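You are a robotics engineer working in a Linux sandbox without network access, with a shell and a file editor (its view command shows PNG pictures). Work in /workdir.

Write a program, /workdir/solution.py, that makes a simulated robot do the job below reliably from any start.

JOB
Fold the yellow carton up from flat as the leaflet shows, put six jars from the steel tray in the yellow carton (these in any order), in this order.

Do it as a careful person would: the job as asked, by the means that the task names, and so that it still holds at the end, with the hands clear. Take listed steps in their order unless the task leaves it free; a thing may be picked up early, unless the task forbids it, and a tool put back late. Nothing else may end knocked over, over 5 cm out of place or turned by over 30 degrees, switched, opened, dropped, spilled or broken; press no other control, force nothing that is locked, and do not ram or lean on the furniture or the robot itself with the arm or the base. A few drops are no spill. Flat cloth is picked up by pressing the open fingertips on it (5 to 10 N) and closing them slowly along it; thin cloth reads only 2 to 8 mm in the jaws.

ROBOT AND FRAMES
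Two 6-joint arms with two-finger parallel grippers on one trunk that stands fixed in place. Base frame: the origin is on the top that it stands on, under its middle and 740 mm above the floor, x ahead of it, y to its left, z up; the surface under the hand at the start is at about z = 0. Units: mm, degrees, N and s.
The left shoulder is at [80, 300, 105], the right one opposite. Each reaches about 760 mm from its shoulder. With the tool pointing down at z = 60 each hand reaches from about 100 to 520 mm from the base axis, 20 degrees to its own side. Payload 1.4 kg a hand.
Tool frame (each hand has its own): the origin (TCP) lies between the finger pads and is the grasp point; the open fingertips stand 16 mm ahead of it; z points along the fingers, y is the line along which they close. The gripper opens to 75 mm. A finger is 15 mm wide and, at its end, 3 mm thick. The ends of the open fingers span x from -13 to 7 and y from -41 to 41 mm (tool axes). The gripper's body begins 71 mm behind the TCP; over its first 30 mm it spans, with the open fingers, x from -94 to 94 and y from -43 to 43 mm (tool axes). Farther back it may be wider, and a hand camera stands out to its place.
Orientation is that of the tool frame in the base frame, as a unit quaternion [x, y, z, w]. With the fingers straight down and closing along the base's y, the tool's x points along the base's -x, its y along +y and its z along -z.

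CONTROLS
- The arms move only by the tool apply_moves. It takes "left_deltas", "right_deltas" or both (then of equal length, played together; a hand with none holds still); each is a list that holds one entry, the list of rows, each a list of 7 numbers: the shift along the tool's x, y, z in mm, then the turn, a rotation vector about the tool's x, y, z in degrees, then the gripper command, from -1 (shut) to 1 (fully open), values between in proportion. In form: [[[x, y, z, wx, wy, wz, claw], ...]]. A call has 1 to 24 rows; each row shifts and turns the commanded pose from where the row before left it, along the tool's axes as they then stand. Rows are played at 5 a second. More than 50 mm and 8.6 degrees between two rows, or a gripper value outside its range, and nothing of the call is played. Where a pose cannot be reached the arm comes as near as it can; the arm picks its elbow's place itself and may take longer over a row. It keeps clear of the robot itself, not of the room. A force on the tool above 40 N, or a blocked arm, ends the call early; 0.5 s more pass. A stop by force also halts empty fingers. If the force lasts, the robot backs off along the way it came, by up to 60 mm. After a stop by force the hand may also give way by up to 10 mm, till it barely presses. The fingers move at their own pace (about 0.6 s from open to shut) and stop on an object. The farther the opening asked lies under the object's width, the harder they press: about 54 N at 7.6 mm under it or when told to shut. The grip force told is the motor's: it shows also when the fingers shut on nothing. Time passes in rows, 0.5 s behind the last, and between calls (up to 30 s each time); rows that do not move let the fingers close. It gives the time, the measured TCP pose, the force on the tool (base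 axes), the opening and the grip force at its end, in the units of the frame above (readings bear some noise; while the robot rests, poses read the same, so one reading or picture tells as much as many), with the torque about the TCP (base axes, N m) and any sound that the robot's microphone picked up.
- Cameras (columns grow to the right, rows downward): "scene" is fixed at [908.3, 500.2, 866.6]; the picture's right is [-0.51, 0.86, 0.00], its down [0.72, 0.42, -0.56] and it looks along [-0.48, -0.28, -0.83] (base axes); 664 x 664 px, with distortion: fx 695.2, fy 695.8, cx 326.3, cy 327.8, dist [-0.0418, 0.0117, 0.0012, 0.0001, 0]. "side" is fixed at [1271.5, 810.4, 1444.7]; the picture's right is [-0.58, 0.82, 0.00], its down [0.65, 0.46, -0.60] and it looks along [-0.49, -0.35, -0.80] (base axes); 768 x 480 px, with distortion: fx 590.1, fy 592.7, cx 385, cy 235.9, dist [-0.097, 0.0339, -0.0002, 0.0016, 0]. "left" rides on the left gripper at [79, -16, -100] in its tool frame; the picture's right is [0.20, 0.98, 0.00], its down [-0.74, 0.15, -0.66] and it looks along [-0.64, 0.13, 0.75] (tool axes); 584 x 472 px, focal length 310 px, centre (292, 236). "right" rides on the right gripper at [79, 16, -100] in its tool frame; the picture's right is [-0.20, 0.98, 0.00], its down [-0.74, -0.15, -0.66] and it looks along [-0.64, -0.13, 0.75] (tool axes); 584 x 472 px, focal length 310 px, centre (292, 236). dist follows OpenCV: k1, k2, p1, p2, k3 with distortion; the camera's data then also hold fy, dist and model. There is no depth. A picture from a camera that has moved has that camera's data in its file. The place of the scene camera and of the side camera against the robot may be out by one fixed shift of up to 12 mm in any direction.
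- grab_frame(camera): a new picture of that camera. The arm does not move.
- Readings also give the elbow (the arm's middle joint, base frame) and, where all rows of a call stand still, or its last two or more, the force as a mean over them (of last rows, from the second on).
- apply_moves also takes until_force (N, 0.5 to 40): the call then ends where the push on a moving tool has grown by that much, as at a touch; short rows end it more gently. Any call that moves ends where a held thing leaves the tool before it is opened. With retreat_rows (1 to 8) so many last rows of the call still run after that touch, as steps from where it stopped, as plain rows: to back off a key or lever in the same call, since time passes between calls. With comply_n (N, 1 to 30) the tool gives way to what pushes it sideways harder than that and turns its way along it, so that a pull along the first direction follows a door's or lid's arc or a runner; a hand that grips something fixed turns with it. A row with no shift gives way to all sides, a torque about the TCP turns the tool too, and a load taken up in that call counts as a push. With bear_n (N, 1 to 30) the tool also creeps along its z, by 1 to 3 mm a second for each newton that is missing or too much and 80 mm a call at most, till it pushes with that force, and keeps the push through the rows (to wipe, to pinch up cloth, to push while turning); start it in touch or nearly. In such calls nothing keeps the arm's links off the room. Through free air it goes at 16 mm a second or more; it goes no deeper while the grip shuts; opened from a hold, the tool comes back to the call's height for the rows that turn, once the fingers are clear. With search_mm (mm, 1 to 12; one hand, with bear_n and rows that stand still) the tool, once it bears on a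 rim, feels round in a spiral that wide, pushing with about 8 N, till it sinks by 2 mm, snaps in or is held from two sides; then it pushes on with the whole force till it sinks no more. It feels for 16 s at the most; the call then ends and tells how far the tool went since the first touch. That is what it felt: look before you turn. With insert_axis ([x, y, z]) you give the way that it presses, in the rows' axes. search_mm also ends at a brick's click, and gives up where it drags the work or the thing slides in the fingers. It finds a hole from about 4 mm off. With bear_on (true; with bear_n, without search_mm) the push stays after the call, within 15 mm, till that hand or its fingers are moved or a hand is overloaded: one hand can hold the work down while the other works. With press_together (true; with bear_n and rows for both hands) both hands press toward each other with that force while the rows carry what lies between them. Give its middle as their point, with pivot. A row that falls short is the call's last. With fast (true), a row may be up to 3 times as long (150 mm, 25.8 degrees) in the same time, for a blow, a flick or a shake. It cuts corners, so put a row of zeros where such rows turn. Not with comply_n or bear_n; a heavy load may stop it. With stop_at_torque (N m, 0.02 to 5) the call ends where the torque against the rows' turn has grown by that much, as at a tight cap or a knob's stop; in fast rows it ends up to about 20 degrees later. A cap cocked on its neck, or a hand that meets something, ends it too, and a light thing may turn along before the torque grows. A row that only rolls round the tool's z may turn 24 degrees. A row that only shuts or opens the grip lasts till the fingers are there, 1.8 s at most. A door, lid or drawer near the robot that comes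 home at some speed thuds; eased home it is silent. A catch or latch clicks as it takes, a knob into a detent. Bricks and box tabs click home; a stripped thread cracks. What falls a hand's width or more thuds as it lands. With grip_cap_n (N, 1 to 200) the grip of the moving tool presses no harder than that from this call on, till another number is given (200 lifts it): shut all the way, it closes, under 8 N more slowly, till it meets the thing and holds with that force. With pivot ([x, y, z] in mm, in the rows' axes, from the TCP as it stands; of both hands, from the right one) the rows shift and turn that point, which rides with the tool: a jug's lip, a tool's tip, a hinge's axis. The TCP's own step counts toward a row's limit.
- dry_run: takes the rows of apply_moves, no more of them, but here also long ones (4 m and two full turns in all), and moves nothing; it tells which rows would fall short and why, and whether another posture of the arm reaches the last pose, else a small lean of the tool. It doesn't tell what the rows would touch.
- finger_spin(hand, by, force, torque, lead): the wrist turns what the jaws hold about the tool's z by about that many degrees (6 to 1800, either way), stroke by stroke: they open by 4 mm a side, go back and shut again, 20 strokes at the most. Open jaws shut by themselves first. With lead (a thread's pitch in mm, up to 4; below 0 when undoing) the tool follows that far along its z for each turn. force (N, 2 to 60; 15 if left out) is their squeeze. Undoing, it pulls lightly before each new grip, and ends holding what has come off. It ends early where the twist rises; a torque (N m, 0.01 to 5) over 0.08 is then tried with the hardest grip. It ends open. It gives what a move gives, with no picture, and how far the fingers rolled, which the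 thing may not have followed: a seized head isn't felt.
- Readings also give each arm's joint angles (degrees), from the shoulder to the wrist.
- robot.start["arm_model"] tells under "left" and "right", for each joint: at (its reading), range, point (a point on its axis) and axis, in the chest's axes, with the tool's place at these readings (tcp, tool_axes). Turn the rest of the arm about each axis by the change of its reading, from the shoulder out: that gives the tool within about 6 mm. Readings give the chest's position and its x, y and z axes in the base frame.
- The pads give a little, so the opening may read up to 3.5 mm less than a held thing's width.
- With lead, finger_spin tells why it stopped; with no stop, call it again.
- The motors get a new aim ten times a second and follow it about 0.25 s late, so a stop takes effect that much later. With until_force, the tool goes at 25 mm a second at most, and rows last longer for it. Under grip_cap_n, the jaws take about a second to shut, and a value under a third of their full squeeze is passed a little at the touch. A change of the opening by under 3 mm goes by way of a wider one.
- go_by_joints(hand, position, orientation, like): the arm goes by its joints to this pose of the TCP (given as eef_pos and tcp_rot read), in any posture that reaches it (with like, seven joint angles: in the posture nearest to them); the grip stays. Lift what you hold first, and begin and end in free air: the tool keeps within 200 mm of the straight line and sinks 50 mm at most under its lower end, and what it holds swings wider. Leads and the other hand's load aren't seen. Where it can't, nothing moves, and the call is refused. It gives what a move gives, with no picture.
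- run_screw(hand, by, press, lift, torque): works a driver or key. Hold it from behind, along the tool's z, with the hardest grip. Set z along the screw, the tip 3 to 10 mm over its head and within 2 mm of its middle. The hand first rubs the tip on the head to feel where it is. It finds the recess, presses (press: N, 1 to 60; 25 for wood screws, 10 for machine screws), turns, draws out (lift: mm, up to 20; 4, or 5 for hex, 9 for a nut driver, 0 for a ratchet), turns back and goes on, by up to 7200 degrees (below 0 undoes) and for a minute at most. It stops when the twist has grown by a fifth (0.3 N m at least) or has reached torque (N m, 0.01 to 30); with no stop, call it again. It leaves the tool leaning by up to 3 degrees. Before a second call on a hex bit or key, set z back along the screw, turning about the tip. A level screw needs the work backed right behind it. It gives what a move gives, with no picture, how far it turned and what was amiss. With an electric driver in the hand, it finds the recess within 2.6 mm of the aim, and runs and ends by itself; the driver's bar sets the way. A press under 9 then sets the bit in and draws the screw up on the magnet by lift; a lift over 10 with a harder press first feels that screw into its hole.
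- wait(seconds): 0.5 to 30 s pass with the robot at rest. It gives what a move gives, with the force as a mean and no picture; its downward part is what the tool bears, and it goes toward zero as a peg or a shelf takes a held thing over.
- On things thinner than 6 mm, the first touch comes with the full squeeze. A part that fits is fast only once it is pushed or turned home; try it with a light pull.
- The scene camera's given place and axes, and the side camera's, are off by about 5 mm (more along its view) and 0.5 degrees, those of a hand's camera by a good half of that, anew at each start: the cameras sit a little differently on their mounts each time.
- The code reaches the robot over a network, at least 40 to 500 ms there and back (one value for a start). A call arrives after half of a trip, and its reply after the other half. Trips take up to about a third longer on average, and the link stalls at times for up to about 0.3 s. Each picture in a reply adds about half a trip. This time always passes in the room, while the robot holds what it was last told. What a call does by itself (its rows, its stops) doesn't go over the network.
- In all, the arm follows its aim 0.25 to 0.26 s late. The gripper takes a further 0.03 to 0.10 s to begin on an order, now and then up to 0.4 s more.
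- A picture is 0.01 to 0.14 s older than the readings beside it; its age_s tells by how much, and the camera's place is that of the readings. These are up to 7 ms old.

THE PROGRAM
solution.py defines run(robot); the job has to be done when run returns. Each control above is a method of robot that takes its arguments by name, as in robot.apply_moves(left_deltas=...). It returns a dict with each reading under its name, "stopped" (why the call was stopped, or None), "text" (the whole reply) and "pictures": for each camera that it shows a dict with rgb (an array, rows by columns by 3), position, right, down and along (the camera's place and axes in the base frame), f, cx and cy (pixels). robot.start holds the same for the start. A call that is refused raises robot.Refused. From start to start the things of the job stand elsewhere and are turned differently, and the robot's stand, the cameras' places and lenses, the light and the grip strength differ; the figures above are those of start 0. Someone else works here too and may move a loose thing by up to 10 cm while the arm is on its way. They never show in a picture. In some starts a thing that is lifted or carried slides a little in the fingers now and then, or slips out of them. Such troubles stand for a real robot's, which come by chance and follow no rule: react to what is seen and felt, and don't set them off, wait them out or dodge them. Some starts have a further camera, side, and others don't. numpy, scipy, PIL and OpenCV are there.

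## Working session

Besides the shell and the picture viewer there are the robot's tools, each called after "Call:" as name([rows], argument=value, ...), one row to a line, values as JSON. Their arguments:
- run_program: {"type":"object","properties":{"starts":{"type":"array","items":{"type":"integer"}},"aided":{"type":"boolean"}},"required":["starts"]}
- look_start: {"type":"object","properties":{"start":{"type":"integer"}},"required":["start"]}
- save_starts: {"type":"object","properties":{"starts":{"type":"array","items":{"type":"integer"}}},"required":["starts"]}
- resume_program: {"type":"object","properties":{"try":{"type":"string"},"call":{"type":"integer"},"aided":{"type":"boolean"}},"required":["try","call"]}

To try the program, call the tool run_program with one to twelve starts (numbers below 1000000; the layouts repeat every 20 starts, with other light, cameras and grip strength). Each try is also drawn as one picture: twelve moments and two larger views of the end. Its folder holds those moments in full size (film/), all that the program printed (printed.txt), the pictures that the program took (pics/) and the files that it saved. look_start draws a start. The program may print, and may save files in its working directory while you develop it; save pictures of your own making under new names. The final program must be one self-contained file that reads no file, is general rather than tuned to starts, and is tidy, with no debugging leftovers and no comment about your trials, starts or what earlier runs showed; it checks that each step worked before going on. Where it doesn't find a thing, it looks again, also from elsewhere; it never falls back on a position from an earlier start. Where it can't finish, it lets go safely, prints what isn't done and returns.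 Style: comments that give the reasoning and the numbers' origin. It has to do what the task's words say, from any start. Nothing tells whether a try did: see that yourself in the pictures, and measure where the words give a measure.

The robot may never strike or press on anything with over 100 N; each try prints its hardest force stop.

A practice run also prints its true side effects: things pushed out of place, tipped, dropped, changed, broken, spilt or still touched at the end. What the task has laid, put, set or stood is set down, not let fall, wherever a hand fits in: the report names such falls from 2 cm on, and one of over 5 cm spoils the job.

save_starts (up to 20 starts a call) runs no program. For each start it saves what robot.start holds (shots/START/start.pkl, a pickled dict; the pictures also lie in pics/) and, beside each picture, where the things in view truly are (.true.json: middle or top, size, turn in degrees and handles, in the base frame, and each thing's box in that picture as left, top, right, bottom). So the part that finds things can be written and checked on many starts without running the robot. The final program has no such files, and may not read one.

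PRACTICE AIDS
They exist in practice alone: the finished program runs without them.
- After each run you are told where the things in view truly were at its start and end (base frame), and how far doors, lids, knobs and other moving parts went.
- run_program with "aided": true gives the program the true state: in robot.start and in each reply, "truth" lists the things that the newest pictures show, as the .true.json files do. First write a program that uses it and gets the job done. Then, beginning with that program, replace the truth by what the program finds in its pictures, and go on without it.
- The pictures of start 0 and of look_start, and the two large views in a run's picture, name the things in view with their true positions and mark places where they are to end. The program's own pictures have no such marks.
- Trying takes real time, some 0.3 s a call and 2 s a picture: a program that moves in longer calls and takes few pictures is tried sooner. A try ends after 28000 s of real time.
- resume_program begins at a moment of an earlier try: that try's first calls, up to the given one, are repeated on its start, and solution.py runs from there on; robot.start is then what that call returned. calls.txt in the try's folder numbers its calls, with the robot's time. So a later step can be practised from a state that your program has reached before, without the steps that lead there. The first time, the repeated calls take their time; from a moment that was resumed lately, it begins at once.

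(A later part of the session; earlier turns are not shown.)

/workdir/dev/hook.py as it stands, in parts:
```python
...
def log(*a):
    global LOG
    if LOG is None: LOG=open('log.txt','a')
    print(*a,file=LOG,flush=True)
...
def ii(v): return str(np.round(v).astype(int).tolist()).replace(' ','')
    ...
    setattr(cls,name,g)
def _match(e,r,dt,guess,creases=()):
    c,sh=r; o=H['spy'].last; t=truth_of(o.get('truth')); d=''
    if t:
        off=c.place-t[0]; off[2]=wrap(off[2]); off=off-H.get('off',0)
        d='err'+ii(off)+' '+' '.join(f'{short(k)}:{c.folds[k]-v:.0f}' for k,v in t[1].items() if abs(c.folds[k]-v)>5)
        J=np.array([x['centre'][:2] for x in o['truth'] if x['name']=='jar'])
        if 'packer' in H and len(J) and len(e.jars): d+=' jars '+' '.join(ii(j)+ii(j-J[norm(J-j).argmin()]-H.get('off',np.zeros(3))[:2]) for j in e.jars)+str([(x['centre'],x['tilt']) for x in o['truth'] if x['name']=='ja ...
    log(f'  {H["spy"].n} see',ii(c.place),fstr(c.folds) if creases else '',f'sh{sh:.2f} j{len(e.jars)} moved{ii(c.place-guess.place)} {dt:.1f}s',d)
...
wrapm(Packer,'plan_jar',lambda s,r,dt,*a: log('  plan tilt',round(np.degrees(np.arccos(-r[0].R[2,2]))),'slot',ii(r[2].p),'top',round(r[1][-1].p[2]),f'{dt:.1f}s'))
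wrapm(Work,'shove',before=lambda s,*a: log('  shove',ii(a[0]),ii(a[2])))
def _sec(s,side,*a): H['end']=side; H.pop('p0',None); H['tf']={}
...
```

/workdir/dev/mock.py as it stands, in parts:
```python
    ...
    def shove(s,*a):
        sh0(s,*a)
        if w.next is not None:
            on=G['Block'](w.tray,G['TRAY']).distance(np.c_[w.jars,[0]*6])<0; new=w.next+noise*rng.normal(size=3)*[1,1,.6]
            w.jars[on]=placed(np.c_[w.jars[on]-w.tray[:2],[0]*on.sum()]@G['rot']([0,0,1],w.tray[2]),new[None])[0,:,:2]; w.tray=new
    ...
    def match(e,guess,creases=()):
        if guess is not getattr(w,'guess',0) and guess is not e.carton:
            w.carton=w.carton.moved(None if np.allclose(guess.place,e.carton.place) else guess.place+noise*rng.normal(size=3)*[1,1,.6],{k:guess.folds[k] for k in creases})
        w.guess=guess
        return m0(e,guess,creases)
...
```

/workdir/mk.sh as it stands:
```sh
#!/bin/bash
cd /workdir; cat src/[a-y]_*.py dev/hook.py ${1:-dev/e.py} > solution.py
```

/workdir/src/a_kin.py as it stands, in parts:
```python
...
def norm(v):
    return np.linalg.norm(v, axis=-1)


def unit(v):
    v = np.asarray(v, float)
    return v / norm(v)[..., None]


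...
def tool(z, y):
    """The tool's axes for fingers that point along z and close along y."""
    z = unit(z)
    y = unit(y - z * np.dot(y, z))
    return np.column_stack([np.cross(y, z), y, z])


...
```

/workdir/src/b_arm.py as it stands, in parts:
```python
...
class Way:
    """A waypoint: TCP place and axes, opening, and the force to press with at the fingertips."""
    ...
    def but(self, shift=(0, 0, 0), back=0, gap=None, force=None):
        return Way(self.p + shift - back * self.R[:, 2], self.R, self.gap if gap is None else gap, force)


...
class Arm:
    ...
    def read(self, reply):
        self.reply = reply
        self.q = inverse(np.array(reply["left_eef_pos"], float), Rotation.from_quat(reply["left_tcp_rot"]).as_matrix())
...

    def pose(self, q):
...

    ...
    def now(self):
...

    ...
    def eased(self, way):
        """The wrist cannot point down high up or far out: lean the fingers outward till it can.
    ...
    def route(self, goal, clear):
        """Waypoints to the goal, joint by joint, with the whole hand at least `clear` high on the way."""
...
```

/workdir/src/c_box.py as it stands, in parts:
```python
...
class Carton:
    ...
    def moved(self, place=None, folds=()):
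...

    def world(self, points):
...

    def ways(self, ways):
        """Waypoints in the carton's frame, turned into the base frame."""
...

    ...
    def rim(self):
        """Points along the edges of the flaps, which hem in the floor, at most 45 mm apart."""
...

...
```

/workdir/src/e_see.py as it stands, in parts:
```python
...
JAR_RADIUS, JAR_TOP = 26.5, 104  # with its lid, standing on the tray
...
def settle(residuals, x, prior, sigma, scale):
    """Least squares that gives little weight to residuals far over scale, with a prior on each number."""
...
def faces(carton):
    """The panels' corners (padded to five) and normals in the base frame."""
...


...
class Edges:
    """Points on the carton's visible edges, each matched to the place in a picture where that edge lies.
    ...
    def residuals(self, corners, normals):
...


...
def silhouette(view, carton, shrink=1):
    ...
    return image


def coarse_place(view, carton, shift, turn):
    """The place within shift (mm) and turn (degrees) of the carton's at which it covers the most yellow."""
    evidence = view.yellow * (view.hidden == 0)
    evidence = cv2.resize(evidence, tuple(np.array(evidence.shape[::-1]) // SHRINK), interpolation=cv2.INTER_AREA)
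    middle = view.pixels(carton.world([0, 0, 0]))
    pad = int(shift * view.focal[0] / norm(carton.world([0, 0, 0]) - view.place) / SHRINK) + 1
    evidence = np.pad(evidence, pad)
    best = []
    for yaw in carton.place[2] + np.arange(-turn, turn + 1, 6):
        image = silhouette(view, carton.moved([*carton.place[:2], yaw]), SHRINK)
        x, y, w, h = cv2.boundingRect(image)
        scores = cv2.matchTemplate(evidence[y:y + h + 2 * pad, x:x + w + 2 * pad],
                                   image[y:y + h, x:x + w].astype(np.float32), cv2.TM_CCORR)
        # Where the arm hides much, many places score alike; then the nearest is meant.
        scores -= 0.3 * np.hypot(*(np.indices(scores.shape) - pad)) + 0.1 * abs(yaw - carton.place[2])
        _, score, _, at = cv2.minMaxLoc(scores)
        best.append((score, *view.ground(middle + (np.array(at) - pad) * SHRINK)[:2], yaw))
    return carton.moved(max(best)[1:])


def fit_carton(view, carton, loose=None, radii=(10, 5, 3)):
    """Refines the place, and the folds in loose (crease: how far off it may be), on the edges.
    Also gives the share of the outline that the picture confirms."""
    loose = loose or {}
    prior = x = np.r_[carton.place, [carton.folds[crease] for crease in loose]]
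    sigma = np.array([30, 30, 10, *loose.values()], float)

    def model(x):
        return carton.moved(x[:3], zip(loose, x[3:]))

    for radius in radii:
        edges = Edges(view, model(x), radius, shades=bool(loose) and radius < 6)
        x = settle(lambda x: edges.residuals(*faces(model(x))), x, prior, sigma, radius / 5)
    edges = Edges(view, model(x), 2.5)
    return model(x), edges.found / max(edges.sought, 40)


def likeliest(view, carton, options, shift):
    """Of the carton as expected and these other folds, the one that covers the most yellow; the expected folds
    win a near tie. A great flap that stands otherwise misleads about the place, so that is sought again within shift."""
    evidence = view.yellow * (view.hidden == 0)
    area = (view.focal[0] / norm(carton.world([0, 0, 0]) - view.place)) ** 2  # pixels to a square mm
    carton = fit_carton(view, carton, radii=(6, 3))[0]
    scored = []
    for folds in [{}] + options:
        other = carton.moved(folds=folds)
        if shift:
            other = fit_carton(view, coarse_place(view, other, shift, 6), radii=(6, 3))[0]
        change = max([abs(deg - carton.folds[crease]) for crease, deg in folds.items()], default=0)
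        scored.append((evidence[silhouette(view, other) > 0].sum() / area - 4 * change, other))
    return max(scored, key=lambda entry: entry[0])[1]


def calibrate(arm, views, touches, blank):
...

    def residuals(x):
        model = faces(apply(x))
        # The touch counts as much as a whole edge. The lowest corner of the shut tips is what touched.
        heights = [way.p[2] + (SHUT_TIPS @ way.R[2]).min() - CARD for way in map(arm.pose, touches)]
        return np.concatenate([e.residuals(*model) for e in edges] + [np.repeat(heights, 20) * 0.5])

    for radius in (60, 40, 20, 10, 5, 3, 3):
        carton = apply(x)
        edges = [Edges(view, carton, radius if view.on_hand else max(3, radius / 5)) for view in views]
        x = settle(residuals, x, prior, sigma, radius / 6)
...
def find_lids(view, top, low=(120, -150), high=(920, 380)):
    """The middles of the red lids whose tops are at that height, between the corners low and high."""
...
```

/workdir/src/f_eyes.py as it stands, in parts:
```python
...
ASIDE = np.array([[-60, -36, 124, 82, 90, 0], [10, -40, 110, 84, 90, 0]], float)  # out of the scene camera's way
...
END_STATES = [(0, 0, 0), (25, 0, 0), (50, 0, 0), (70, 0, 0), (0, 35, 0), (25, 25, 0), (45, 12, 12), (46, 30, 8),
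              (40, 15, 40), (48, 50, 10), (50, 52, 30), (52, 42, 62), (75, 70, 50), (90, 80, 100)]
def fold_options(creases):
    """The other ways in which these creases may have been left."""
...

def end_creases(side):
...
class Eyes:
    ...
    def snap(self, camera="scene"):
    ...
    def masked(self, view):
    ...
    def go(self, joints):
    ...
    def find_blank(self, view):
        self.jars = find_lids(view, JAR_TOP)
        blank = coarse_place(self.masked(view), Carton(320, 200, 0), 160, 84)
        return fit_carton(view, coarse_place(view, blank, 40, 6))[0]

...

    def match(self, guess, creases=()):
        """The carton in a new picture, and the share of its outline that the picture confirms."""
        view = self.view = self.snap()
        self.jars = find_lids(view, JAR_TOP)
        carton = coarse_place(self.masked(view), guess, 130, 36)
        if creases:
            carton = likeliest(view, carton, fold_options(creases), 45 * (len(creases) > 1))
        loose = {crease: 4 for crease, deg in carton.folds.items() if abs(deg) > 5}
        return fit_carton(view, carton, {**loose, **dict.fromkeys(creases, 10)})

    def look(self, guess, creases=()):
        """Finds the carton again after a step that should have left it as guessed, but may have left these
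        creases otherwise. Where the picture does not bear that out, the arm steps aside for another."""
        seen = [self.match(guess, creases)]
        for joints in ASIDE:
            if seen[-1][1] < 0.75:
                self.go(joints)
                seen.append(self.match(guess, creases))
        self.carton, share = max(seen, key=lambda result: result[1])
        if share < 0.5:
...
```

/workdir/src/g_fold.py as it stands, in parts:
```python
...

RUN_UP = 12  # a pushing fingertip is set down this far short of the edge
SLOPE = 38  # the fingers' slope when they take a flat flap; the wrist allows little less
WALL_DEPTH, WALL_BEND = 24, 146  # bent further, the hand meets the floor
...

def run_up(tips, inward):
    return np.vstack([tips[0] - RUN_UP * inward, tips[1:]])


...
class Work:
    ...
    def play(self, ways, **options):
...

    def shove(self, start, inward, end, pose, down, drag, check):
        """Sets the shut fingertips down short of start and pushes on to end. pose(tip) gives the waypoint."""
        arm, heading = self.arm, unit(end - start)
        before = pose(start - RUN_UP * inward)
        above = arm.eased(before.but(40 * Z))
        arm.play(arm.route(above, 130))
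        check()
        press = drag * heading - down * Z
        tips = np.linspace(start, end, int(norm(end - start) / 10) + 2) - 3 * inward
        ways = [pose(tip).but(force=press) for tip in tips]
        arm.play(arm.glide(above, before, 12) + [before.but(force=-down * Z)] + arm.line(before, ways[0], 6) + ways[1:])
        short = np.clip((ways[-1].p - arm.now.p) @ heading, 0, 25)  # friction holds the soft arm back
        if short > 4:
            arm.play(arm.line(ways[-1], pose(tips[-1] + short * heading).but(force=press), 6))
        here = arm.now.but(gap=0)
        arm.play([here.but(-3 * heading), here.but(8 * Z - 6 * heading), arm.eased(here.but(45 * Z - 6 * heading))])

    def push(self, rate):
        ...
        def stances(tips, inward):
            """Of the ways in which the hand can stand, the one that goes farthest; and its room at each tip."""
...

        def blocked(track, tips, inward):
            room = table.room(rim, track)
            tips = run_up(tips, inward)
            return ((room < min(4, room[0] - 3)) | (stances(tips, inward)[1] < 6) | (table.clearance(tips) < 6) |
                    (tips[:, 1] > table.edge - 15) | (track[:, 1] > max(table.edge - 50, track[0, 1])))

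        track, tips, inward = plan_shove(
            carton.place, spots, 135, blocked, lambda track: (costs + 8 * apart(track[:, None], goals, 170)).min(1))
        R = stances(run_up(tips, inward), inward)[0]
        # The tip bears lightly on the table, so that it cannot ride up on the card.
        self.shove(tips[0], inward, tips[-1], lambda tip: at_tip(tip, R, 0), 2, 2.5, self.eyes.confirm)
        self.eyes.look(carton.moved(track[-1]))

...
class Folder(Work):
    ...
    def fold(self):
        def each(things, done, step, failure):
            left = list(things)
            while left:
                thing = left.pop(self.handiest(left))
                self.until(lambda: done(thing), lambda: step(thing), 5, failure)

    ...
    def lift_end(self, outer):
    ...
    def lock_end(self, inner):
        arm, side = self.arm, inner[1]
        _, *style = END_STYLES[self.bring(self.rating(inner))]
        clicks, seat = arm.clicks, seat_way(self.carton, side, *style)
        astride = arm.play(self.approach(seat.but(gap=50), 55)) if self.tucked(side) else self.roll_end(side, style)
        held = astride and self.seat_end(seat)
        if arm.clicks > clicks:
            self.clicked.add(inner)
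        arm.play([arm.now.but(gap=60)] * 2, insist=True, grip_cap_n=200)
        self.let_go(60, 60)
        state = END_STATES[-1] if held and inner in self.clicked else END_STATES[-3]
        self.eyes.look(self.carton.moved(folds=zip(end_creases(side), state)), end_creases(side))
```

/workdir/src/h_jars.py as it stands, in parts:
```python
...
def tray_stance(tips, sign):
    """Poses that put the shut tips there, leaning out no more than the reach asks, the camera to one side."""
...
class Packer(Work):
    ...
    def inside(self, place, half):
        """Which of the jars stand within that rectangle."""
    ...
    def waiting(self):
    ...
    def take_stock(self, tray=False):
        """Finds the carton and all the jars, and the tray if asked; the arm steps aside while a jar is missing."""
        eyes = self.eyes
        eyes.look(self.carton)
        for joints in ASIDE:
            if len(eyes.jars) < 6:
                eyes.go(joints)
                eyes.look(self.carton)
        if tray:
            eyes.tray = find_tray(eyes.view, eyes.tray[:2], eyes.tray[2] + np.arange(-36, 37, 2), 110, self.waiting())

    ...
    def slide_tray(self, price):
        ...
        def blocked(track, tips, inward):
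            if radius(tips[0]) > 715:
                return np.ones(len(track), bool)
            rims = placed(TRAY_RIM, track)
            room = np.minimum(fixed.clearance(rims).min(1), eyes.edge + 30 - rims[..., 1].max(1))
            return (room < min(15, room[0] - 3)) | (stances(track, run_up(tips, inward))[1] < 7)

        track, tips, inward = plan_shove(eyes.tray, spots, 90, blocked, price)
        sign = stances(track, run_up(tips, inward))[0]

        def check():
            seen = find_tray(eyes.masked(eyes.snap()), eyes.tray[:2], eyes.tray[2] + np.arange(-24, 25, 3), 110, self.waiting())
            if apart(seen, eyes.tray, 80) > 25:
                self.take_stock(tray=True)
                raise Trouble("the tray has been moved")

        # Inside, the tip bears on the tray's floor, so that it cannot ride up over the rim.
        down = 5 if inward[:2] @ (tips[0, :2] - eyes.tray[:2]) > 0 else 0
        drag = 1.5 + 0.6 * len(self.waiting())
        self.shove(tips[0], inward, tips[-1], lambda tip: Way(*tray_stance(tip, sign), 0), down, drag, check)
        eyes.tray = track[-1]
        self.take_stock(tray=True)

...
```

```bash
cd /workdir && grep -n -m3 "hardest\|stopped" runs/030_start11/log.txt | cut -c1-330; grep -n "" runs/030_start11/calls.txt | grep -i -m3 "stop" | cut -c1-250; ./L 11 155 168 150
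```

```text
186:166 422s let_go [339,329,73] e[-2,-1,-7] f[0,0,-2] g59.8 | [354,189,-89] w+86 w-86 e-+90 e--90 o-90 t-80 i-99 stops so far: 1, the hardest at 40 N
190:168 429s approach [247,183,82] e[1,-5,0] f[3,0,2] g43.9 | [354,189,-89] w-86 e+-90 e--90 o+90 t+81 i+98 t-80 i-99 stops so far: 1, the hardest at 40 N
192:170 432s carry [250,182,45] e[0,-6,1] f[0,-1,1] g2.1 | [355,190,-89] z4 T1 w-86 e+-90 e--90 o+90 t+81 i+98 t-80 i-99 stops so far: 1, the hardest at 40 N
155 o90 t70 i109 L88 g10/12 A(r39 n-8) B(r39 n2) Ax-1 z18 e[3,26] in18
156 o90 t70 i109 L88 g10/10 A(r45 n-8) B(r45 n2) Ax-1 z12 e[3,28] in18
157 o90 t70 i109 L88 g10/10 A(r56 n-9) B(r56 n1) Ax-1 z1 e[2,25] in18
158 o90 t70 i109 L90 g13/0 A(r46 n-10) B(r46 n3) Ax-3 z11 e[2,-1] in15
159 o90 t71 i109 L90 g8/52 A(r46 n-7) B(r46 n2) Ax-0 z11 e[2,-0] in15
160 o90 t71 i109 L90 g9/17 A(r46 n-7) B(r46 n2) Ax-1 z11 e[2,-1] in15
161 o90 t71 i109 L90 g9/18 A(r47 n-7) B(r47 n2) Ax-0 z10 e[1,9] in14
162 o90 t71 i109 L90 g9/19 A(r48 n-7) B(r48 n2) Ax-1 z9 e[-1,21] in14
163 o90 t77 i103 L90 g9/19 A(r49 n-7) B(r49 n2) Ax-1 z8 e[-2,31] in14
164 o90 t80 i100 L89 g9/19 A(r52 n-7) B(r52 n2) Ax-0 z4 e[-3,38] in14 heard: click, click
165 o90 t80 i99 L91 g20/0 A(r53 n-12) B(r54 n8) Ax-4 z3 e[-6,-2] in7 l passed its limit at 40 N (the readings are from after the 
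166 422s let_go [339,329,73] e[-2,-1,-7] f[0,0,-2] g59.8 | [354,189,-89] w+86 w-86 e-+90 e--90 o-90 t-80 i-99 stops so far: 1, the hardest at 40 N
 167 see [345,188,-450] w+89 w-85 e++87 e+-85 e-+87 e--87 o+89 t+78 i+98 o-90 t-80 i-100 sh1.00 j6 moved[-2,-13,0] 1.0s err[4,0,-1] 
FOLDED
>> carry @167 cpu52
168 429s approach [247,183,82] e[1,-5,0] f[3,0,2] g43.9 | [354,189,-89] w-86 e+-90 e--90 o+90 t+81 i+98 t-80 i-99 stops so far: 1, the hardest at 40 N
```

```bash
cd /workdir && cat dev/lock.py; sed -n 1,200p dev/phys.py | cut -c1-260
```

```text
# Monte Carlo of one lock attempt: lock.py N [verbose seed]; experiments in dev/x.py
import sys,time; exec(open('/workdir/dev/phys.py').read())
if os.environ.get('X'): exec(open(os.environ['X']).read())
END0=eval(os.environ.get('END','(49,0,0)')); NOISE=float(os.environ.get('NOISE',1))
def trial(seed,verbose=0):
    rng=np.random.default_rng(seed); P=params(rng); u=rng.uniform; P['strict']=int(os.environ.get('STRICT',0))
    f={k:{'wall':u(77,81),'ear':u(80,85),'outer':u(44,51)}.get(k[0],0) for k in CREASES}; f.update(zip(end_creases(1),END0))
    if seed%2: f.update({k:85 for k in CREASES[:2]})
    sim=Sim(P,Carton(u(335,400),u(215,230),u(86,94),f),[-20,5,80,70,90,0]); arm=Arm(sim); arm.shift=NOISE*rng.normal(size=3)*[1.5,1.5,1.5]
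    eyes=TrueEyes(arm,sim,rng,NOISE); F=Folder(arm,eyes); F.bring=lambda rate:rate(F.carton.place[None])[1][0]; L=[]
    sim.spy=lambda s:L.append(s.section(1)); am=sim.apply_moves; C=[]
    def g(**k): o=am(**k); C.append(sim.section(1)+o['text']+(' '+contacts(sim))*bool(os.environ.get('CON'))); return o
    sim.apply_moves=g; n=0
    try:
        while n<int(os.environ.get('TRIES',1)) and not sim.clicked: n+=1; F.lock_end(('inner',1))
    except Trouble as e: C.append(str(e))
    if verbose: print({k:round(v,2) for k,v in P.items()},arm.shift.round(1)); print('\n'.join(L[int(os.environ.get("A",15)):int(os.environ.get("B",999)):verbose-1] if verbose>1 else C))
    return seed,bool(sim.clicked),round(sim.hard),n,C
if __name__=='__main__':
    if len(sys.argv)>2: trial(int(sys.argv[1]),int(sys.argv[2]))
    else:
        import multiprocessing as mp; t=time.time(); R=mp.Pool(2).map(trial,eval('np.r_['+sys.argv[1]+']'),1); bad=[r[0] for r in R if not r[1]]
        print(f'ok {len(R)-len(bad)}/{len(R)} bad',*bad[:25],'force',np.percentile([r[2] for r in R],[50,90,100]),'tries',np.bincount([r[3] for r in R]),f'{time.time()-t:.0f}s')
        for r in [r for r in R if not r[1]][:int(os.environ.get('BAD',6))]: print(r[0],' | '.join(' '.join([c.split()[j] for j in(1,2,3,5,8)]).replace('B(','') for c in r[4][1:7] if c[0].isdigit()))
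        for k in eval(os.environ.get('SHOW','()')): print(k,' | '.join(' '.join([r[4][k].split()[j] for j in(1,2,3,5,8)]).replace('B(','')+'!'*(not r[1]) for r in R[:20] if len(r[4])>k))
# my own physics model of the left arm, fingers and carton (from measured numbers)
import os; os.environ['OPENBLAS_NUM_THREADS']='1'
import glob,mujoco
for f in sorted(glob.glob('/workdir/src/[a-y]_*.py')): exec(compile(open(f).read(),f,'exec'))
def S(v,k=.001): return ' '.join(f'{x*k:.6f}' for x in np.ravel(v))
def xml(P,place):
    assets=[]; 
    def mesh(name,pts,extra): assets.append(f'<mesh name="{name}" vertex="{S(pts)}"/>'); return f'<geom type="mesh" mesh="{name}" {extra}/>'
    c=Carton(0,0,0); card='class="card"'
    def box(lo,hi,extra=card): lo,hi=np.minimum(lo,hi),np.maximum(lo,hi); return f'<geom type="box" pos="{S((lo+hi)/2)}" size="{S((hi-lo)/2)}" {extra}/>'
    def body(k,parent,kids=''):
        h=c.hinge(k); n='_'.join(map(str,k)); card='class="card"'+(' contype="7"' if k[0] in('inner','top') else ''); pts=np.array(OUTLINES[k[0]],float)@[h.along,h.out]
        if k[0]=='ear': g=mesh(n,np.vstack([pts-1.5*Z,pts+1.5*Z]),card)
        else:
            if k[0]=='inner': pts=np.array([(-87.5,0),(87.5,INNER)])@[h.along,h.out]
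            g=box(pts.min(0)-1.5*Z,pts.max(0)+1.5*Z,card)
        if k[0]=='inner':
            for v in SIDES: t=np.array(TAB,float)@[v*h.along,h.out]; g+=box(t.min(0)-1.5*Z,t.max(0)+1.5*Z)
        return f'<body name="{n}" pos="{S(h.point-parent)}"><joint name="{n}" axis="{S(np.cross(h.out,h.up),1)}" damping="{.0002 if k[0]=="ear" else .001}" armature="4e-5" frictionloss="{.0005 if k[0]=="ear" else .002}"/>{g}{kids}</body>'
    pt=lambda k:c.hinge(k).point; o=np.zeros(3); a=lambda *x:np.array(x,float)
    fl=box(a(-122,-90,0),a(122,90,3))+box(a(-130.5,-91.5,0),a(130.5,91.5,3),'mass="0" contype="2" conaffinity="0"')
    for u in SIDES:
        fl+=box(a(u*126.7,-90,0),a(u*130.5,90,3))+box(a(u*122,-30.4,0),a(u*126.7,30.4,3))+''.join(box(a(u*122,v*67,0),a(u*126.7,v*90,3)) for v in SIDES)
        fl+=body(('outer',u),o,body(('top',u),pt(('outer',u)),body(('inner',u),pt(('top',u)))))
        fl+=body(('wall',u),o,''.join(body(('ear',w,u),pt(('wall',u))) for w in SIDES))
    fing=''
    for s in SIDES:
        pts=[(x,s*y,z) for xs,z,th in(((-8,7),14,3),((-45,7),-35,14),((-60,7),-62,16)) for x in xs for y in(1,th)]
        fx=f'contype="0" conaffinity="4" priority="2" solimp=".99 .99 .001" friction="{P["muf"]} 0 0"'
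        pad=''.join(f'<geom type="capsule" size=".0015" fromto="{S([x,s*1.5,14.5,x2,s*1.5,-45])}" mass="0" {fx}/>' for x,x2 in((-6.5,-40),(5.5,5.5)))
        fing+=f'<body name="f{s}" gravcomp="1"><joint name="f{s}" type="slide" axis="0 {s} 0" armature=".5" damping="60" range="0 .0376" solreflimit=".004 1" solimplimit=".999 .999 .001"/>'+mesh(f'f{s}',pts,'mass=".05" '+fx)+pad+'</body>'
    balls=''.join(f'<geom type="sphere" pos="{S(b[:3])}" size="{b[3]*.0009}" mass="0" contype="0" conaffinity="4"/>' for b in np.c_[BALLS[:,:2],np.minimum(BALLS[:,2],-88),BALLS[:,3]])
    J=lambda i,ax:f'<joint name="j{i}" axis="{ax}" armature="{.03 if i<3 else .003}" damping="{P.get("d1",5) if i<3 else P.get("d2",1.5)}" frictionloss="{P["fr"]*(.5 if i<3 else .06)}"/>'
    I=lambda m,p:f'<inertial mass="{m}" pos="{S(p)}" diaginertia=".002 .002 .002"/>'
    B=lambda p:f'<body gravcomp="1" pos="{S(p)}">'
    armx=(B(BASE)+J(0,'0 0 -1')+I(.3,o)+B([20,0,105])+J(1,'0 1 0')+I(1.4,[0,0,130])+B([0,0,264])+J(2,'0 1 0')+I(1,[120,0,50])+B([245,0,60])+J(3,'0 1 0')+I(.4,o)+B([0,0,-74])+J(4,'1 0 0')+I(.3,o)+B(o)+J(5,'0 0 1')+I(.6,[0,0,-60])+
      f'<body name="tcp" gravcomp="1" pos="{S(DOWN@WRIST_TO_TCP)}" quat="0 0 1 0">'+I(.01,o)+balls+fing+'</body>'*7)
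    return f'''<mujoco><compiler angle="radian"/><option timestep=".002" integrator="implicitfast" cone="elliptic" impratio="{P["imp"]}" tolerance="1e-6"/>
<default><geom solref=".004 1" solimp=".997 .997 .001"/><default class="card"><geom density="{P['rho']}" friction="{P['muc']} 0 0" contype="5" conaffinity="1"/></default></default>
<asset>{''.join(assets)}</asset><worldbody><geom type="box" pos=".4 -.124 -.02" size=".6 .5 .02" contype="4" conaffinity="2" priority="1" friction="{P['mut']} 0 0"/>{armx}
<body name="floor" pos="{S([*place[:2],0])}" euler="0 0 {np.radians(place[2])}"><freejoint/>{fl}</body></worldbody>
<equality><joint joint1="f1" joint2="f-1" solref=".004 1" solimp=".995 .995 .001"/></equality>
<actuator>{''.join(f'<position joint="j{i}" kp="{k*P["k"]}"/>' for i,k in enumerate(STIFFNESS))}<position joint="f1" kp="28400" forcerange="-108 108"/></actuator></mujoco>'''
Q0=np.array([0,0,90,90,90,0.])
def params(rng):
    u=rng.uniform
    return dict(muf=u(1.05,1.4),mut=u(.3,.8),muc=u(.3,.6),rho=u(140,220),fr=u(.6,1.5),k=u(.9,1.1),My=u(.4,.8),hard=u(0,.1),net=u(.05,.5),gd=u(.03,.15),grip=u(.8,1.1),imp=10**u(.5,1.3),top=u(1,1.15))
class Sim:
    Refused=ZeroDivisionError
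    def __init__(s,P,carton,q):
        s.P=P; m=s.m=mujoco.MjModel.from_xml_string(xml(P,carton.place)); d=s.d=mujoco.MjData(m)
        s.j=np.array([m.joint('_'.join(map(str,k))).id for k in CREASES]); s.qa=m.jnt_qposadr[s.j]; s.fa=m.joint('floor').qposadr[0] if 0 else 8
        rest=np.array([carton.folds[k] for k in CREASES]); d.qpos[s.qa]=np.radians(rest); s.mx=13+np.maximum(rest,0)/.6; s.off=np.zeros(len(rest))
        for i,k in enumerate(CREASES):
            if k[0]=='outer' and rest[i]>30: s.mx[i]=93; s.off[i]=rest[i]-48
        s.My=P['My']*.001*np.array([{'wall':255,'ear':48,'outer':185,'top':180*P['top'],'inner':178}[k[0]] for k in CREASES])
        s.q=np.array(q,float); s.p,s.R=forward(s.q); d.qpos[:6]=d.ctrl[:6]=np.radians(s.q-Q0); d.qpos[6:8]=d.ctrl[6]=.0375; s.gap=75.; s.cap=200; s.clicked=set(); s.heard=''; s.hard=0; s.film=[]
        s.fid=[m.body(n).id for n in('tcp','f1','f-1')]; s.run([],[],.3); s.start=s.reply()
    def carton(s):
        x=s.d.qpos[8:15]; R=Rotation.from_quat([*x[4:],x[3]]).as_matrix(); c=Carton(x[0]*1e3,x[1]*1e3,angle(R[1,0],R[0,0]),zip(CREASES,np.degrees(s.d.qpos[s.qa]))); c.R,c.p=R,x[:3]*1e3; c.tilt=np.degrees(np.arccos(min(1,R[2,2]))); return c
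    def force(s):
        mujoco.mj_rnePostConstraint(s.m,s.d); return s.d.cfrc_ext[s.fid,3:].sum(0)
    def run(s,qs,gs,T):
        m,d,P=s.m,s.d,s.P; Q=np.radians(np.array([s.q]+qs)-Q0); G=[s.gap]+gs; tt=np.arange(0,T,.01); tq=np.arange(len(Q))*.2+.16
        C=np.column_stack([np.interp(tt,tq,Q[:,i]) for i in range(6)]); GG=np.array(G)[np.clip(np.ceil((tt-P['gd'])/.2).astype(int),0,len(gs))] if P['gd']>.09 else np.interp(tt,tq-.16+P['gd'],G)
        F=min(s.cap,54*P['grip']); m.actuator_forcerange[6]=[-2*F,108]
        for n in range(len(tt)):
            th=np.degrees(d.qpos[s.qa]); s.mx=np.maximum(s.mx,th); rest=.6*(s.mx-13)+s.off; rng=s.mx-rest; s.off+=.6*np.minimum(0,th-rest+rng)*.05
            m.jnt_stiffness[s.j]=s.My*(1+P['hard']*(s.mx-13)/90)/np.radians(rng); m.qpos_spring[s.qa]=np.radians(rest)
            d.ctrl[:6]=C[n]; d.ctrl[6]+=np.clip(GG[n]/2000-(.004 if GG[n]<.01 else 0)-d.ctrl[6],-.00062,.00062); d.ctrl[6]=max(d.ctrl[6],d.qpos[6]-.0045); mujoco.mj_step(m,d,5)
            if n%5==0:
                for u in SIDES:
                    o,t,i=(th[CREASES.index(k)] for k in end_creases(u))
                    if u not in s.clicked and o>86 and t>(79 if P.get('strict') else 63) and abs(t+i-180)<2: s.clicked.add(u); s.heard+=' heard: click, click'; s.tclick=d.time
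                s.fs=.6*getattr(s,'fs',0)+.4*s.force(); f=norm(s.fs); s.hard=max(s.hard,f)
                if n%20==0 and hasattr(s,'spy'): s.spy(s)
                if f>40 and qs: s.q=np.degrees(d.qpos[:6])+Q0; s.p,s.R=forward(s.q); return f'in row {int(tt[n]/.2)+1}: force'
        if qs: s.q,s.gap=qs[-1],gs[-1]
    def reply(s,stop=None):
        p,R=forward(np.degrees(s.d.qpos[:6])+Q0); t=(stop or '')+s.heard; s.heard=''
        return dict(left_eef_pos=p,left_tcp_rot=Rotation.from_matrix(R).as_quat(),left_finger_gap=s.d.qpos[6]*2000,left_contact_force=s.force(),left_grasp_force=-s.d.actuator_force[6]/2,text=t,stopped=stop,clock=s.d.time)
    def apply_moves(s,left_deltas,grip_cap_n=None):
        s.cap=grip_cap_n or s.cap; qs,gs=[],[]
        for r in left_deltas[0]:
            s.p=s.p+s.R@r[:3]; s.R=s.R@from_rotvec(r[3:6]); qs.append(inverse(s.p,s.R)); gs.append((r[6]+1)*37.5)
        stop=s.run(qs,gs,.2*len(qs)+.5); s.run([],[],s.P['net']*.5+.5*bool(stop)); return s.reply(stop)
    def wait(s,seconds): s.run([],[],min(seconds,1)); return s.reply()
    def section(s,side):
        c=s.carton(); loc=lambda p:(p-c.p)@c.R; h=c.hinge(('outer',side)); inn=c.hinge(('inner',side)); out,up=inn.flap(c.folds['inner',side])
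        p,R=forward(np.degrees(s.d.qpos[:6])+Q0); ax=-c.R.T@R[:,2]; lean=angle(ax[2],ax@h.out); sg=np.sign((c.R.T@R[:,1])@h.flap(lean)[1]); g=s.d.qpos[6]*2000
        tips=[loc(p+R@[0,f*sg*g/2,TIP]) for f in(-1,1)]; p0=s.__dict__.setdefault('p0',c.p); F=c.R.T@-s.force()
        T=' '.join(f"{n}(r{(p-inn.point)@out:.0f} n{-(p-inn.point)@up:.0f})" for n,p in zip('AB',tips))
        return f"{s.d.time:.1f} o{c.folds['outer',side]:.0f} t{c.folds['top',side]:.0f} i{c.folds['inner',side]:.0f} L{lean:.0f} g{g:.0f} {T} Ax{-(tips[0]-h.point)@h.out:.0f} z{tips[0][2]:.0f} F[{-F@h.out:.0f},{-F[2]:.0f}] in{-(c.R.T@(c.p-p0))@h.out:.0f}"+(f' 
class TrueEyes(Eyes):
    def __init__(e,arm,sim,rng,noise):
        e.arm,e.sim,e.rng,e.noise=arm,sim,rng,noise; e.jars=np.zeros((0,2)); e.leaflet=np.array([360,-130.,0]); e.tray=np.array([740,200,0.]); e.edge=376; e.look(None)
    def look(e,guess,creases=()):
        c=e.sim.carton(); n=e.rng.normal; e.carton=Carton(*(c.place+e.noise*n(size=3)*[1.5,1.5,.6]),{k:v+e.noise*1.5*n()*(v>5) for k,v in c.folds.items()})
    def confirm(e): pass
    def match(e,guess,creases=()):
        c=e.sim.carton(); return guess.moved(c.place+e.noise*e.rng.normal(size=3)*[1.5,1.5,.6]),0.9

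def contacts(s):
    o={}; f=np.zeros(6)
    for i,c in enumerate(s.d.contact):
        mujoco.mj_contactForce(s.m,s.d,i,f); k=s.m.body(s.m.geom_bodyid[c.geom1]).name+'/'+s.m.body(s.m.geom_bodyid[c.geom2]).name; o[k]=o.get(k,0)+f[0]
    return ' '.join(f'{k}:{v:.1f}' for k,v in o.items() if v>.05)
```

```bash
cd /workdir && python3 - <<'E'
import re
def sub(f,a,b,n=1):
    s=open(f).read(); assert s.count(a)>=1,(f,a); 
    if n: assert s.count(a)==n,(f,a,s.count(a))
    open(f,'w').write(s.replace(a,b))
G,H,E_,F='src/g_fold.py','src/h_jars.py','src/e_see.py','src/f_eyes.py'
# run-up as a parameter
sub(G,'''RUN_UP = 12  # a pushing fingertip is set down this far short of the edge
''','')
sub(G,'''def run_up(tips, inward):
    return np.vstack([tips[0] - RUN_UP * inward, tips[1:]])
''','''def run_up(tips, inward, length=12):
    """A pushing fingertip's points, begun that far short of the edge, where it is set down."""
    return np.vstack([tips[0] - length * inward, tips[1:]])
''')
sub(G,'''    def shove(self, start, inward, end, pose, down, drag, check):
        """Sets the shut fingertips down short of start and pushes on to end. pose(tip) gives the waypoint."""
        arm, heading = self.arm, unit(end - start)
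        before = pose(start - RUN_UP * inward)
''','''    def shove(self, landing, start, end, pose, down, drag, check):
        """Sets the shut fingertips down at landing and pushes from start to end. pose(tip) gives the waypoint."""
        arm, heading, inward = self.arm, unit(end - start), unit(start - landing)
        before = pose(landing)
''')
sub(G,'''        R = stances(run_up(tips, inward), inward)[0]
''','''        path = run_up(tips, inward)
        R = stances(path, inward)[0]
''')
sub(G,'self.shove(tips[0], inward, tips[-1], lambda tip: at_tip','self.shove(path[0], tips[0], tips[-1], lambda tip: at_tip')
sub(H,'''        def blocked(track, tips, inward):
            if radius''','''        def inside(tips, inward):
            return inward[:2] @ (tips[0, :2] - eyes.tray[:2]) > 0

        def path(tips, inward):
            return run_up(tips, inward, 12 if inside(tips, inward) else 24)  # the rim is seen to about 10 mm

        def blocked(track, tips, inward):
            if radius''')
sub(H,'(stances(track, run_up(tips, inward))[1] < 7)','(stances(track, path(tips, inward))[1] < 7)')
sub(H,'sign = stances(track, run_up(tips, inward))[0]','sign = stances(track, path(tips, inward))[0]')
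sub(H,'''        # Inside, the tip bears on the tray's floor, so that it cannot ride up over the rim.
        down = 5 if inward[:2] @ (tips[0, :2] - eyes.tray[:2]) > 0 else 0
        drag = 1.5 + 0.6 * len(self.waiting())
        self.shove(tips[0], inward, tips[-1], lambda tip: Way(*tray_stance(tip, sign), 0), down, drag, check)
        eyes.tray = track[-1]
''','''        # The tip bears on the tray's floor or on the table, so that it cannot ride up over the rim.
        down, drag = (5, 1.5) if inside(tips, inward) else (2, 3)
        self.shove(path(tips, inward)[0], tips[0], tips[-1], lambda tip: Way(*tray_stance(tip, sign), 0),
                   down, drag + 0.6 * len(self.waiting()), check)
        eyes.tray = track[len(track) * 3 // 5]  # it is sought round here, whether it has gone all the way or not
''')
sub(H,"eyes.tray[2] + np.arange(-36, 37, 2), 110, self.waiting())","eyes.tray[2] + np.arange(-36, 37, 2), 135, self.waiting())")
# unload before opening
sub(G,'''        arm.play([arm.now.but(gap=60)] * 2, insist=True, grip_cap_n=200)
''','''        arm.play([arm.now] * 2 + [arm.now.but(gap=60)] * 2, insist=True, grip_cap_n=200)
''')
E
cat dev/mock.py | cut -c1-240; cat /tmp/m1.txt /tmp/m2.txt
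```

```text
# kinematic mock: perfect eyes, things do as planned
import sys,os,pickle,json
os.environ['OPENBLAS_NUM_THREADS']='1'
import numpy as np,cv2
from scipy.spatial.transform import Rotation as Rot
src=open('/workdir/solution.py').read()
for st in eval('np.r_['+sys.argv[1]+']'):
    os.makedirs(f'/tmp/mock/{st}',exist_ok=True); os.chdir(f'/tmp/mock/{st}'); os.system('rm -f *')
    G={}; exec(compile(src,'/workdir/solution.py','exec'),G); G['dump']=lambda *a:0; t0=G['time'].process_time()
    d=pickle.load(open(f'/workdir/shots/{st}/start.pkl','rb')); T=sum([json.load(open(f'/workdir/shots/{st}/pics/000_{c}.true.json'))['things'] for c in ('scene','side')],[])
    E=G['Eyes']; H=G['H']; rng=np.random.default_rng(st+100*int(os.environ.get('SEED',0))); noise=float(os.environ.get('NOISE',0))
    class W: pass
    w=W(); w.carton=G['Carton'](*G['truth_of'](T)[0]); l=[t for t in T if t['name']=='leaflet'][0]; w.leaflet=np.r_[l['centre'][:2],G['wrap'](l['yaw']-180)]
    w.jars=np.unique([t['centre'][:2] for t in T if t['name']=='jar'],axis=0); c,size,a=cv2.minAreaRect(w.jars.astype('f4')); w.tray=np.r_[c,(a+90*(size[0]<size[1]))%180]
    placed=G['placed']; m0=E.match; sh0=G['Work'].shove; ps0=G['plan_shove']
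    def plan_shove(place,spots,gy,*a):
        o=ps0(place,spots,gy,*a); w.next=o[0][-1] if gy<100 else None; return o
    def shove(s,*a):
        sh0(s,*a)
        if w.next is not None:
            on=G['Block'](w.tray,G['TRAY']).distance(np.c_[w.jars,[0]*6])<0; new=w.next+noise*rng.normal(size=3)*[1,1,.6]
            w.jars[on]=placed(np.c_[w.jars[on]-w.tray[:2],[0]*on.sum()]@G['rot']([0,0,1],w.tray[2]),new[None])[0,:,:2]; w.tray=new
    G['Work'].shove=shove; G['plan_shove']=plan_shove
    def match(e,guess,creases=()):
        if guess is not getattr(w,'guess',0) and guess is not e.carton:
            w.carton=w.carton.moved(None if np.allclose(guess.place,e.carton.place) else guess.place+noise*rng.normal(size=3)*[1,1,.6],{k:guess.folds[k] for k in creases})
        w.guess=guess
        return m0(e,guess,creases)
    E.match=match
    def render(cam,r):
        p=dict(d['pictures'][cam])
        if cam=='scene': p['dist']=[0]*5
        else:
            R0=Rot.from_quat(d['left_tcp_rot']).as_matrix(); M=r.R@R0.T; p['position']=r.p+M@(np.array(p['position'])-d['left_eef_pos'])
            for k in('right','down','along'): p[k]=M@p[k]
        v=G['View'](p,None); h,wd=p['rgb'].shape[:2]; px=np.stack(np.meshgrid(np.arange(wd),np.arange(h)),-1); g=v.ground(px)
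        im=np.where((g[...,1]<376)[...,None],np.uint8([110,120,120]),np.uint8([120,40,50])).astype('u1').copy()
        def poly(P,col,line=0):
            P=np.vstack([np.linspace(a,b,12) for a,b in zip(P,np.roll(P,-1,0))]); P=P[(P-v.place)@v.axes[:,2]>30]
            if len(P)>2:
                o=[np.round(v.pixels(P)*16).astype('i4')]; cv2.polylines(im,o,True,col,2,8,4) if line else cv2.fillPoly(im,o,col,8,4)
        poly(placed([[-210,96,0],[210,96,0],[210,-57,265],[-210,-57,265]],w.leaflet[None])[0],(220,220,200)); poly(placed(G['TRAY_CORNERS']+[0,0,3],w.tray[None])[0],(50,50,50),1)
        for c,n in zip(*G['faces'](w.carton)): poly(c,tuple(map(int,np.array([220,170,30])*(0.6+0.3*abs(n[2])))))
        for j in w.jars:
            for z in (90,94,98,101,104): poly(np.array([[j[0]+26.5*np.cos(a),j[1]+26.5*np.sin(a),z] for a in np.arange(0,6.28,.3)]),(180,40,35))
        p['rgb']=im; return p
    class R:
        start=d
        def __init__(s): s.p=np.array(d['left_eef_pos']); s.R=Rot.from_quat(d['left_tcp_rot']).as_matrix(); s.o=dict(d); s.o['text']=''; s.o['stopped']=None; s.held=None
        def apply_moves(s,left_deltas,**k):
            e=w
            for r in left_deltas[0]:
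                if np.linalg.norm(r[:3])>50 or np.linalg.norm(r[3:6])>8.6: raise RuntimeError(f'row too long {np.round(r,1)}')
                s.p=s.p+s.R@r[:3]; s.R=s.R@G['from_rotvec'](r[3:6]); dist=np.linalg.norm(e.jars-s.p[:2],axis=1)
                if s.held is not None: e.jars=e.jars.copy(); e.jars[s.held]=s.p[:2]
                if r[6]>0: s.held=None
                elif s.held is None and dist.min()<5 and 80<s.p[2]<100: s.held=dist.argmin()
            s.o=dict(s.o); s.o.update({'text':'heard: click' if k.get('grip_cap_n')==10 else '','left_eef_pos':s.p+[0,0,max(0,19-s.p[2]) if s.o['clock']<8 else 0],'left_tcp_rot':Rot.from_matrix(s.R).as_quat(),'left_finger_gap':max(8 if s.he
        def grab_frame(s,camera): return dict(s.o,pictures={camera:render(camera,s)})
        def wait(s,seconds): s.o['clock']+=seconds; return s.o
    r=R(); G['run'](r)
    t=open('log.txt').read(); L=t.split('\n')
    ab={'push':'P','carry':'C','raise_wall':'w','fold_ear':'e','lift_end':'l','lock_end':'k','draw_tray':'T','return_tray':'R'}
    print(st,f"{r.o['clock']:.0f}s cpu{G['time'].process_time()-t0:.0f}",''.join(ab.get(l.split()[1],'') if l.startswith('>>') else ' '+l.split()[2] if 'plan tilt' in l else '!' if 'TROUBLE' in l else '' for l in L),t[t.find('FAIL'):].split
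0 337s cpu54 wPPPwCeeCeelClCkCkkkk FAIL [('fold', 1408), ('each', 1399), ('until', 1279)] Trouble('an end is not locked')
10 327s cpu46 wPwCeeCeelClCkCkkkk FAIL [('fold', 1408), ('each', 1399), ('until', 1279)] Trouble('an end is not locked')
```

```bash
cd /workdir && pkill -f dev/mock.py; grep -o "'left_finger_gap':.*" dev/mock.py | cut -c1-400
```

```text
'left_finger_gap':max(8 if s.held is None else 52,(r[6]+1)*37.5),'clock':s.o['clock']+0.2*len(left_deltas[0])+0.8}); return s.o
```

```bash
cd /workdir && python3 - <<'E'
def sub(f,a,b,n=1):
    s=open(f).read(); assert s.count(a)>=1,(f,a); 
    if n: assert s.count(a)==n,(f,a,s.count(a))
    open(f,'w').write(s.replace(a,b))
G,H,E_,F='src/g_fold.py','src/h_jars.py','src/e_see.py','src/f_eyes.py'
sub('dev/mock.py',"    E.match=match\n","    E.match=match; G['Work'].holds=lambda s: not (sys._getframe(1).f_code.co_name=='roll_end' and 'ways' in sys._getframe(1).f_locals)\n")
sub(E_,'''def fit_carton(view, carton, loose=None, radii=(10, 5, 3)):
    """Refines the place, and the folds in loose (crease: how far off it may be), on the edges.
    Also gives the share of the outline that the picture confirms."""''','''def fit_carton(views, carton, loose=None, radii=(10, 5, 3)):
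    """Refines the place, and the folds in loose (crease: how far off it may be), on the edges in these pictures.
    Also gives the share of the outline that the first of them confirms."""''')
sub(E_,'''    for radius in radii:
        edges = Edges(view, model(x), radius, shades=bool(loose) and radius < 6)
        x = settle(lambda x: edges.residuals(*faces(model(x))), x, prior, sigma, radius / 5)
    edges = Edges(view, model(x), 2.5)
''','''    def residuals(x):
        panels = faces(model(x))
        return np.concatenate([e.residuals(*panels) / (1 + e.view.on_hand) for e in edges])

    for radius in radii:  # the hand's camera shows things about twice as large
        edges = [Edges(view, model(x), radius * (1 + view.on_hand), shades=bool(loose) and radius < 6) for view in views]
        x = settle(residuals, x, prior, sigma, radius / 5)
    edges = Edges(views[0], model(x), 2.5)
''')
sub(E_,'''def likeliest(view, carton, options, shift):''','''def covered(view, carton):
    """How much more yellow than other things the carton's outline takes in (square mm)."""
    area = (view.focal[0] / norm(carton.world([0, 0, 0]) - view.place)) ** 2  # pixels to a square mm
    return view.yellow[(silhouette(view, carton) > 0) & (view.hidden == 0)].sum() / area


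def likeliest(views, carton, options, shift):''')
sub(E_,'''    evidence = view.yellow * (view.hidden == 0)
    area = (view.focal[0] / norm(carton.world([0, 0, 0]) - view.place)) ** 2  # pixels to a square mm
    carton = fit_carton(view, carton, radii=(6, 3))[0]
''','''    carton = fit_carton(views, carton, radii=(6, 3))[0]
''')
sub(E_,"other = fit_carton(view, coarse_place(view, other, shift, 6), radii=(6, 3))[0]","other = fit_carton(views, coarse_place(views[0], other, shift, 6), radii=(6, 3))[0]")
sub(E_,"scored.append((evidence[silhouette(view, other) > 0].sum() / area - 4 * change, other))","scored.append((sum(covered(view, other) for view in views) - 4 * change, other))")
sub(F,"return fit_carton(view, coarse_place(view, blank, 40, 6))[0]","return fit_carton([view], coarse_place(view, blank, 40, 6))[0]")
sub(F,'''    def match(self, guess, creases=()):
        """The carton in a new picture, and the share of its outline that the picture confirms."""
        view = self.view = self.snap()
        self.jars = find_lids(view, JAR_TOP)
        carton = coarse_place(self.masked(view), guess, 130, 36)
        if creases:
            carton = likeliest(view, carton, fold_options(creases), 45 * (len(creases) > 1))
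        loose = {crease: 4 for crease, deg in carton.folds.items() if abs(deg) > 5}
        return fit_carton(view, carton, {**loose, **dict.fromkeys(creases, 10)})

    def look(self, guess, creases=()):
        """Finds the carton again after a step that should have left it as guessed, but may have left these
        creases otherwise. Where the picture does not bear that out, the arm steps aside for another."""
        seen = [self.match(guess, creases)]
        for joints in ASIDE:
            if seen[-1][1] < 0.75:
                self.go(joints)
                seen.append(self.match(guess, creases))
''','''    def match(self, guess, creases=(), more=()):
        """The carton in a new picture (and any more), and the share of its outline that the picture confirms."""
        view = self.view = self.snap()
        self.jars = find_lids(view, JAR_TOP)
        carton, views = coarse_place(self.masked(view), guess, 130, 36), [view, *more]
        if creases:
            carton = likeliest(views, carton, fold_options(creases), 45 * (len(creases) > 1))
        loose = {crease: 4 for crease, deg in carton.folds.items() if abs(deg) > 5}
        return fit_carton(views, carton, {**loose, **dict.fromkeys(creases, 10)})

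    def peer(self, carton, side):
        """A picture of an end from over the carton's floor; the scene camera may see that end edge-on."""
        arm = self.arm
        way = arm.eased(carton.ways([Way([side * 80, 0, 165], tool(0.2 * side * X - Z, side * Y), 75)])[0])
        arm.play(arm.route(way, 135) + [way])
        view = self.masked(self.snap("left"))
        self.go(ASIDE[0])
        return view

    def look(self, guess, creases=(), more=()):
        """Finds the carton again after a step that should have left it as guessed, but may have left these
        creases otherwise. Where the picture does not bear that out, the arm steps aside for another."""
        seen = [self.match(guess, creases, more)]
        for joints in ASIDE:
            if seen[-1][1] < 0.75:
                self.go(joints)
                seen.append(self.match(guess, creases, more))
''')
sub(G,'''        state = END_STATES[-1] if held and inner in self.clicked else END_STATES[-3]
        self.eyes.look(self.carton.moved(folds=zip(end_creases(side), state)), end_creases(side))
''','''        done = held and inner in self.clicked
        guess = self.carton.moved(folds=zip(end_creases(side), END_STATES[-1 if done else -4]))
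        self.eyes.look(guess, end_creases(side), [] if done else [self.eyes.peer(guess, side)])
''')
sub('dev/mock.py',"def match(e,guess,creases=()):","def match(e,guess,creases=(),more=()):")
sub('dev/mock.py',"return m0(e,guess,creases)","return m0(e,guess,creases,more)")
sub('dev/hook.py',"def _match(e,r,dt,guess,creases=()):","def _match(e,r,dt,guess,creases=(),more=()):")
sub('dev/hook.py',"log('  shove',ii(a[0]),ii(a[2]))","log('  shove',ii(a[1]),ii(a[2]))")
sub('dev/phys.py',"def look(e,guess,creases=()):","def peer(e,*a): pass\n    def look(e,guess,creases=(),more=()):")
E
grep -n "fit_carton\|likeliest" src/*.py dev/*.py | grep -v "^src/e_see" | cut -c1-150; ./mk.sh;  (NOISE=4 python3 dev/mock.py 0:10 > /tmp/m1.txt 2>&1 &) ; (NOISE=4 python3 dev/mock.py 10:20 > /tmp/m2.txt 2>&1 &); sleep 420; cut -c1-200 /tmp/m1.txt /tmp/m2.txt
```

```text
src/f_eyes.py:47:        return fit_carton([view], coarse_place(view, blank, 40, 6))[0]
src/f_eyes.py:99:            carton = likeliest(views, carton, fold_options(creases), 45 * (len(creases) > 1))
src/f_eyes.py:101:        return fit_carton(views, carton, {**loose, **dict.fromkeys(creases, 10)})
dev/t1.py:18:    c=coarse_place(v,Carton(320,200,0),160,84); c=coarse_place(v,c,40,6); return fit_carton(v,c)
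0 437s cpu83 wPPPwCeeCeelClCkCkCCT 20 25 25 40 40 45R ok
1 429s cpu96 wPwCeeCeelClCkCkCCT 15 15 25 25 45 45RR ok
2 426s cpu80 wPwCeeCeelClCkCkCCT 20 25 30 35 40 50R ok
3 432s cpu75 wPPwCeeCeelClCkCkCCT 20 25 30 40 40 45R ok
4 422s cpu69 wPPwCeeCeelClCkCkCT 20 25 30 40 40 45R ok
10 413s cpu75 wPwCeeCeelClCkCkCT 25 25 30 45 45 50R ok
11 437s cpu83 wPPwCeeCeelClCkCkCCT 15 15 25 30 45 45RR ok
12 412s cpu78 wPwCeeCeelClCkCkCT 25 30 30 45 45 50R ok
13 426s cpu69 wPwCeeCeelClCkCkCCT 25 25 25 40 40 50R ok
14 436s cpu70 wPwCeeeCelClCkCkCCT 20 20 30 35 40 45RR ok
```

```bash
cd /workdir && python3 - <<'E'
def sub(f,a,b,n=1):
    s=open(f).read(); assert s.count(a)==n,(f,a,s.count(a))
    open(f,'w').write(s.replace(a,b))
G='src/g_fold.py'
sub(G,'''        arm, side = self.arm, inner[1]
        _, *style =''','''        arm, side = self.arm, inner[1]
        if self.carton.folds["outer", side] < 33:  # a failed roll has drawn the outer wall down again
            return self.lift_end(("outer", side))
        _, *style =''')
sub(G,"lambda: step(thing), 5, failure)","lambda: step(thing), 7, failure)")
E
sleep 330; cut -c1-200 /tmp/m1.txt /tmp/m2.txt | awk '$1%10>4'; pgrep -f mock.py
```

```text
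5 439s cpu86 wPPwCeeCeelClCkCkCT 20 25 30 40 40 45RR ok
6 325s cpu83 wPwCeeCeelClCkCkCT!T!T!T!T!T!T!T!T!T!T!T!T!T!T!T! FAIL [('pack', 1663), ('until', 1296)] Trouble('not all six jars are in the carton (there is no room to push)')
7 412s cpu61 wPwCeeCeelClCkCkCT 25 25 35 45 45 50R ok
8 411s cpu76 wPwCeeCeelClCkCkCT 30 30 35 50 50 50R ok
15 406s cpu75 wPwCeeCeelClCkCkCT 25 25 25 45 45 50R ok
16 415s cpu70 wPwCeeCeelClCkCkCT 25 25 30 40 40 50R ok
17 407s cpu58 wPwCeeCeelClCkCkCT 30 30 30 45 45 50R ok
18 411s cpu60 wPwCeeCeelClCkCkCT 25 25 30 45 45 45R ok
10996
10998
```

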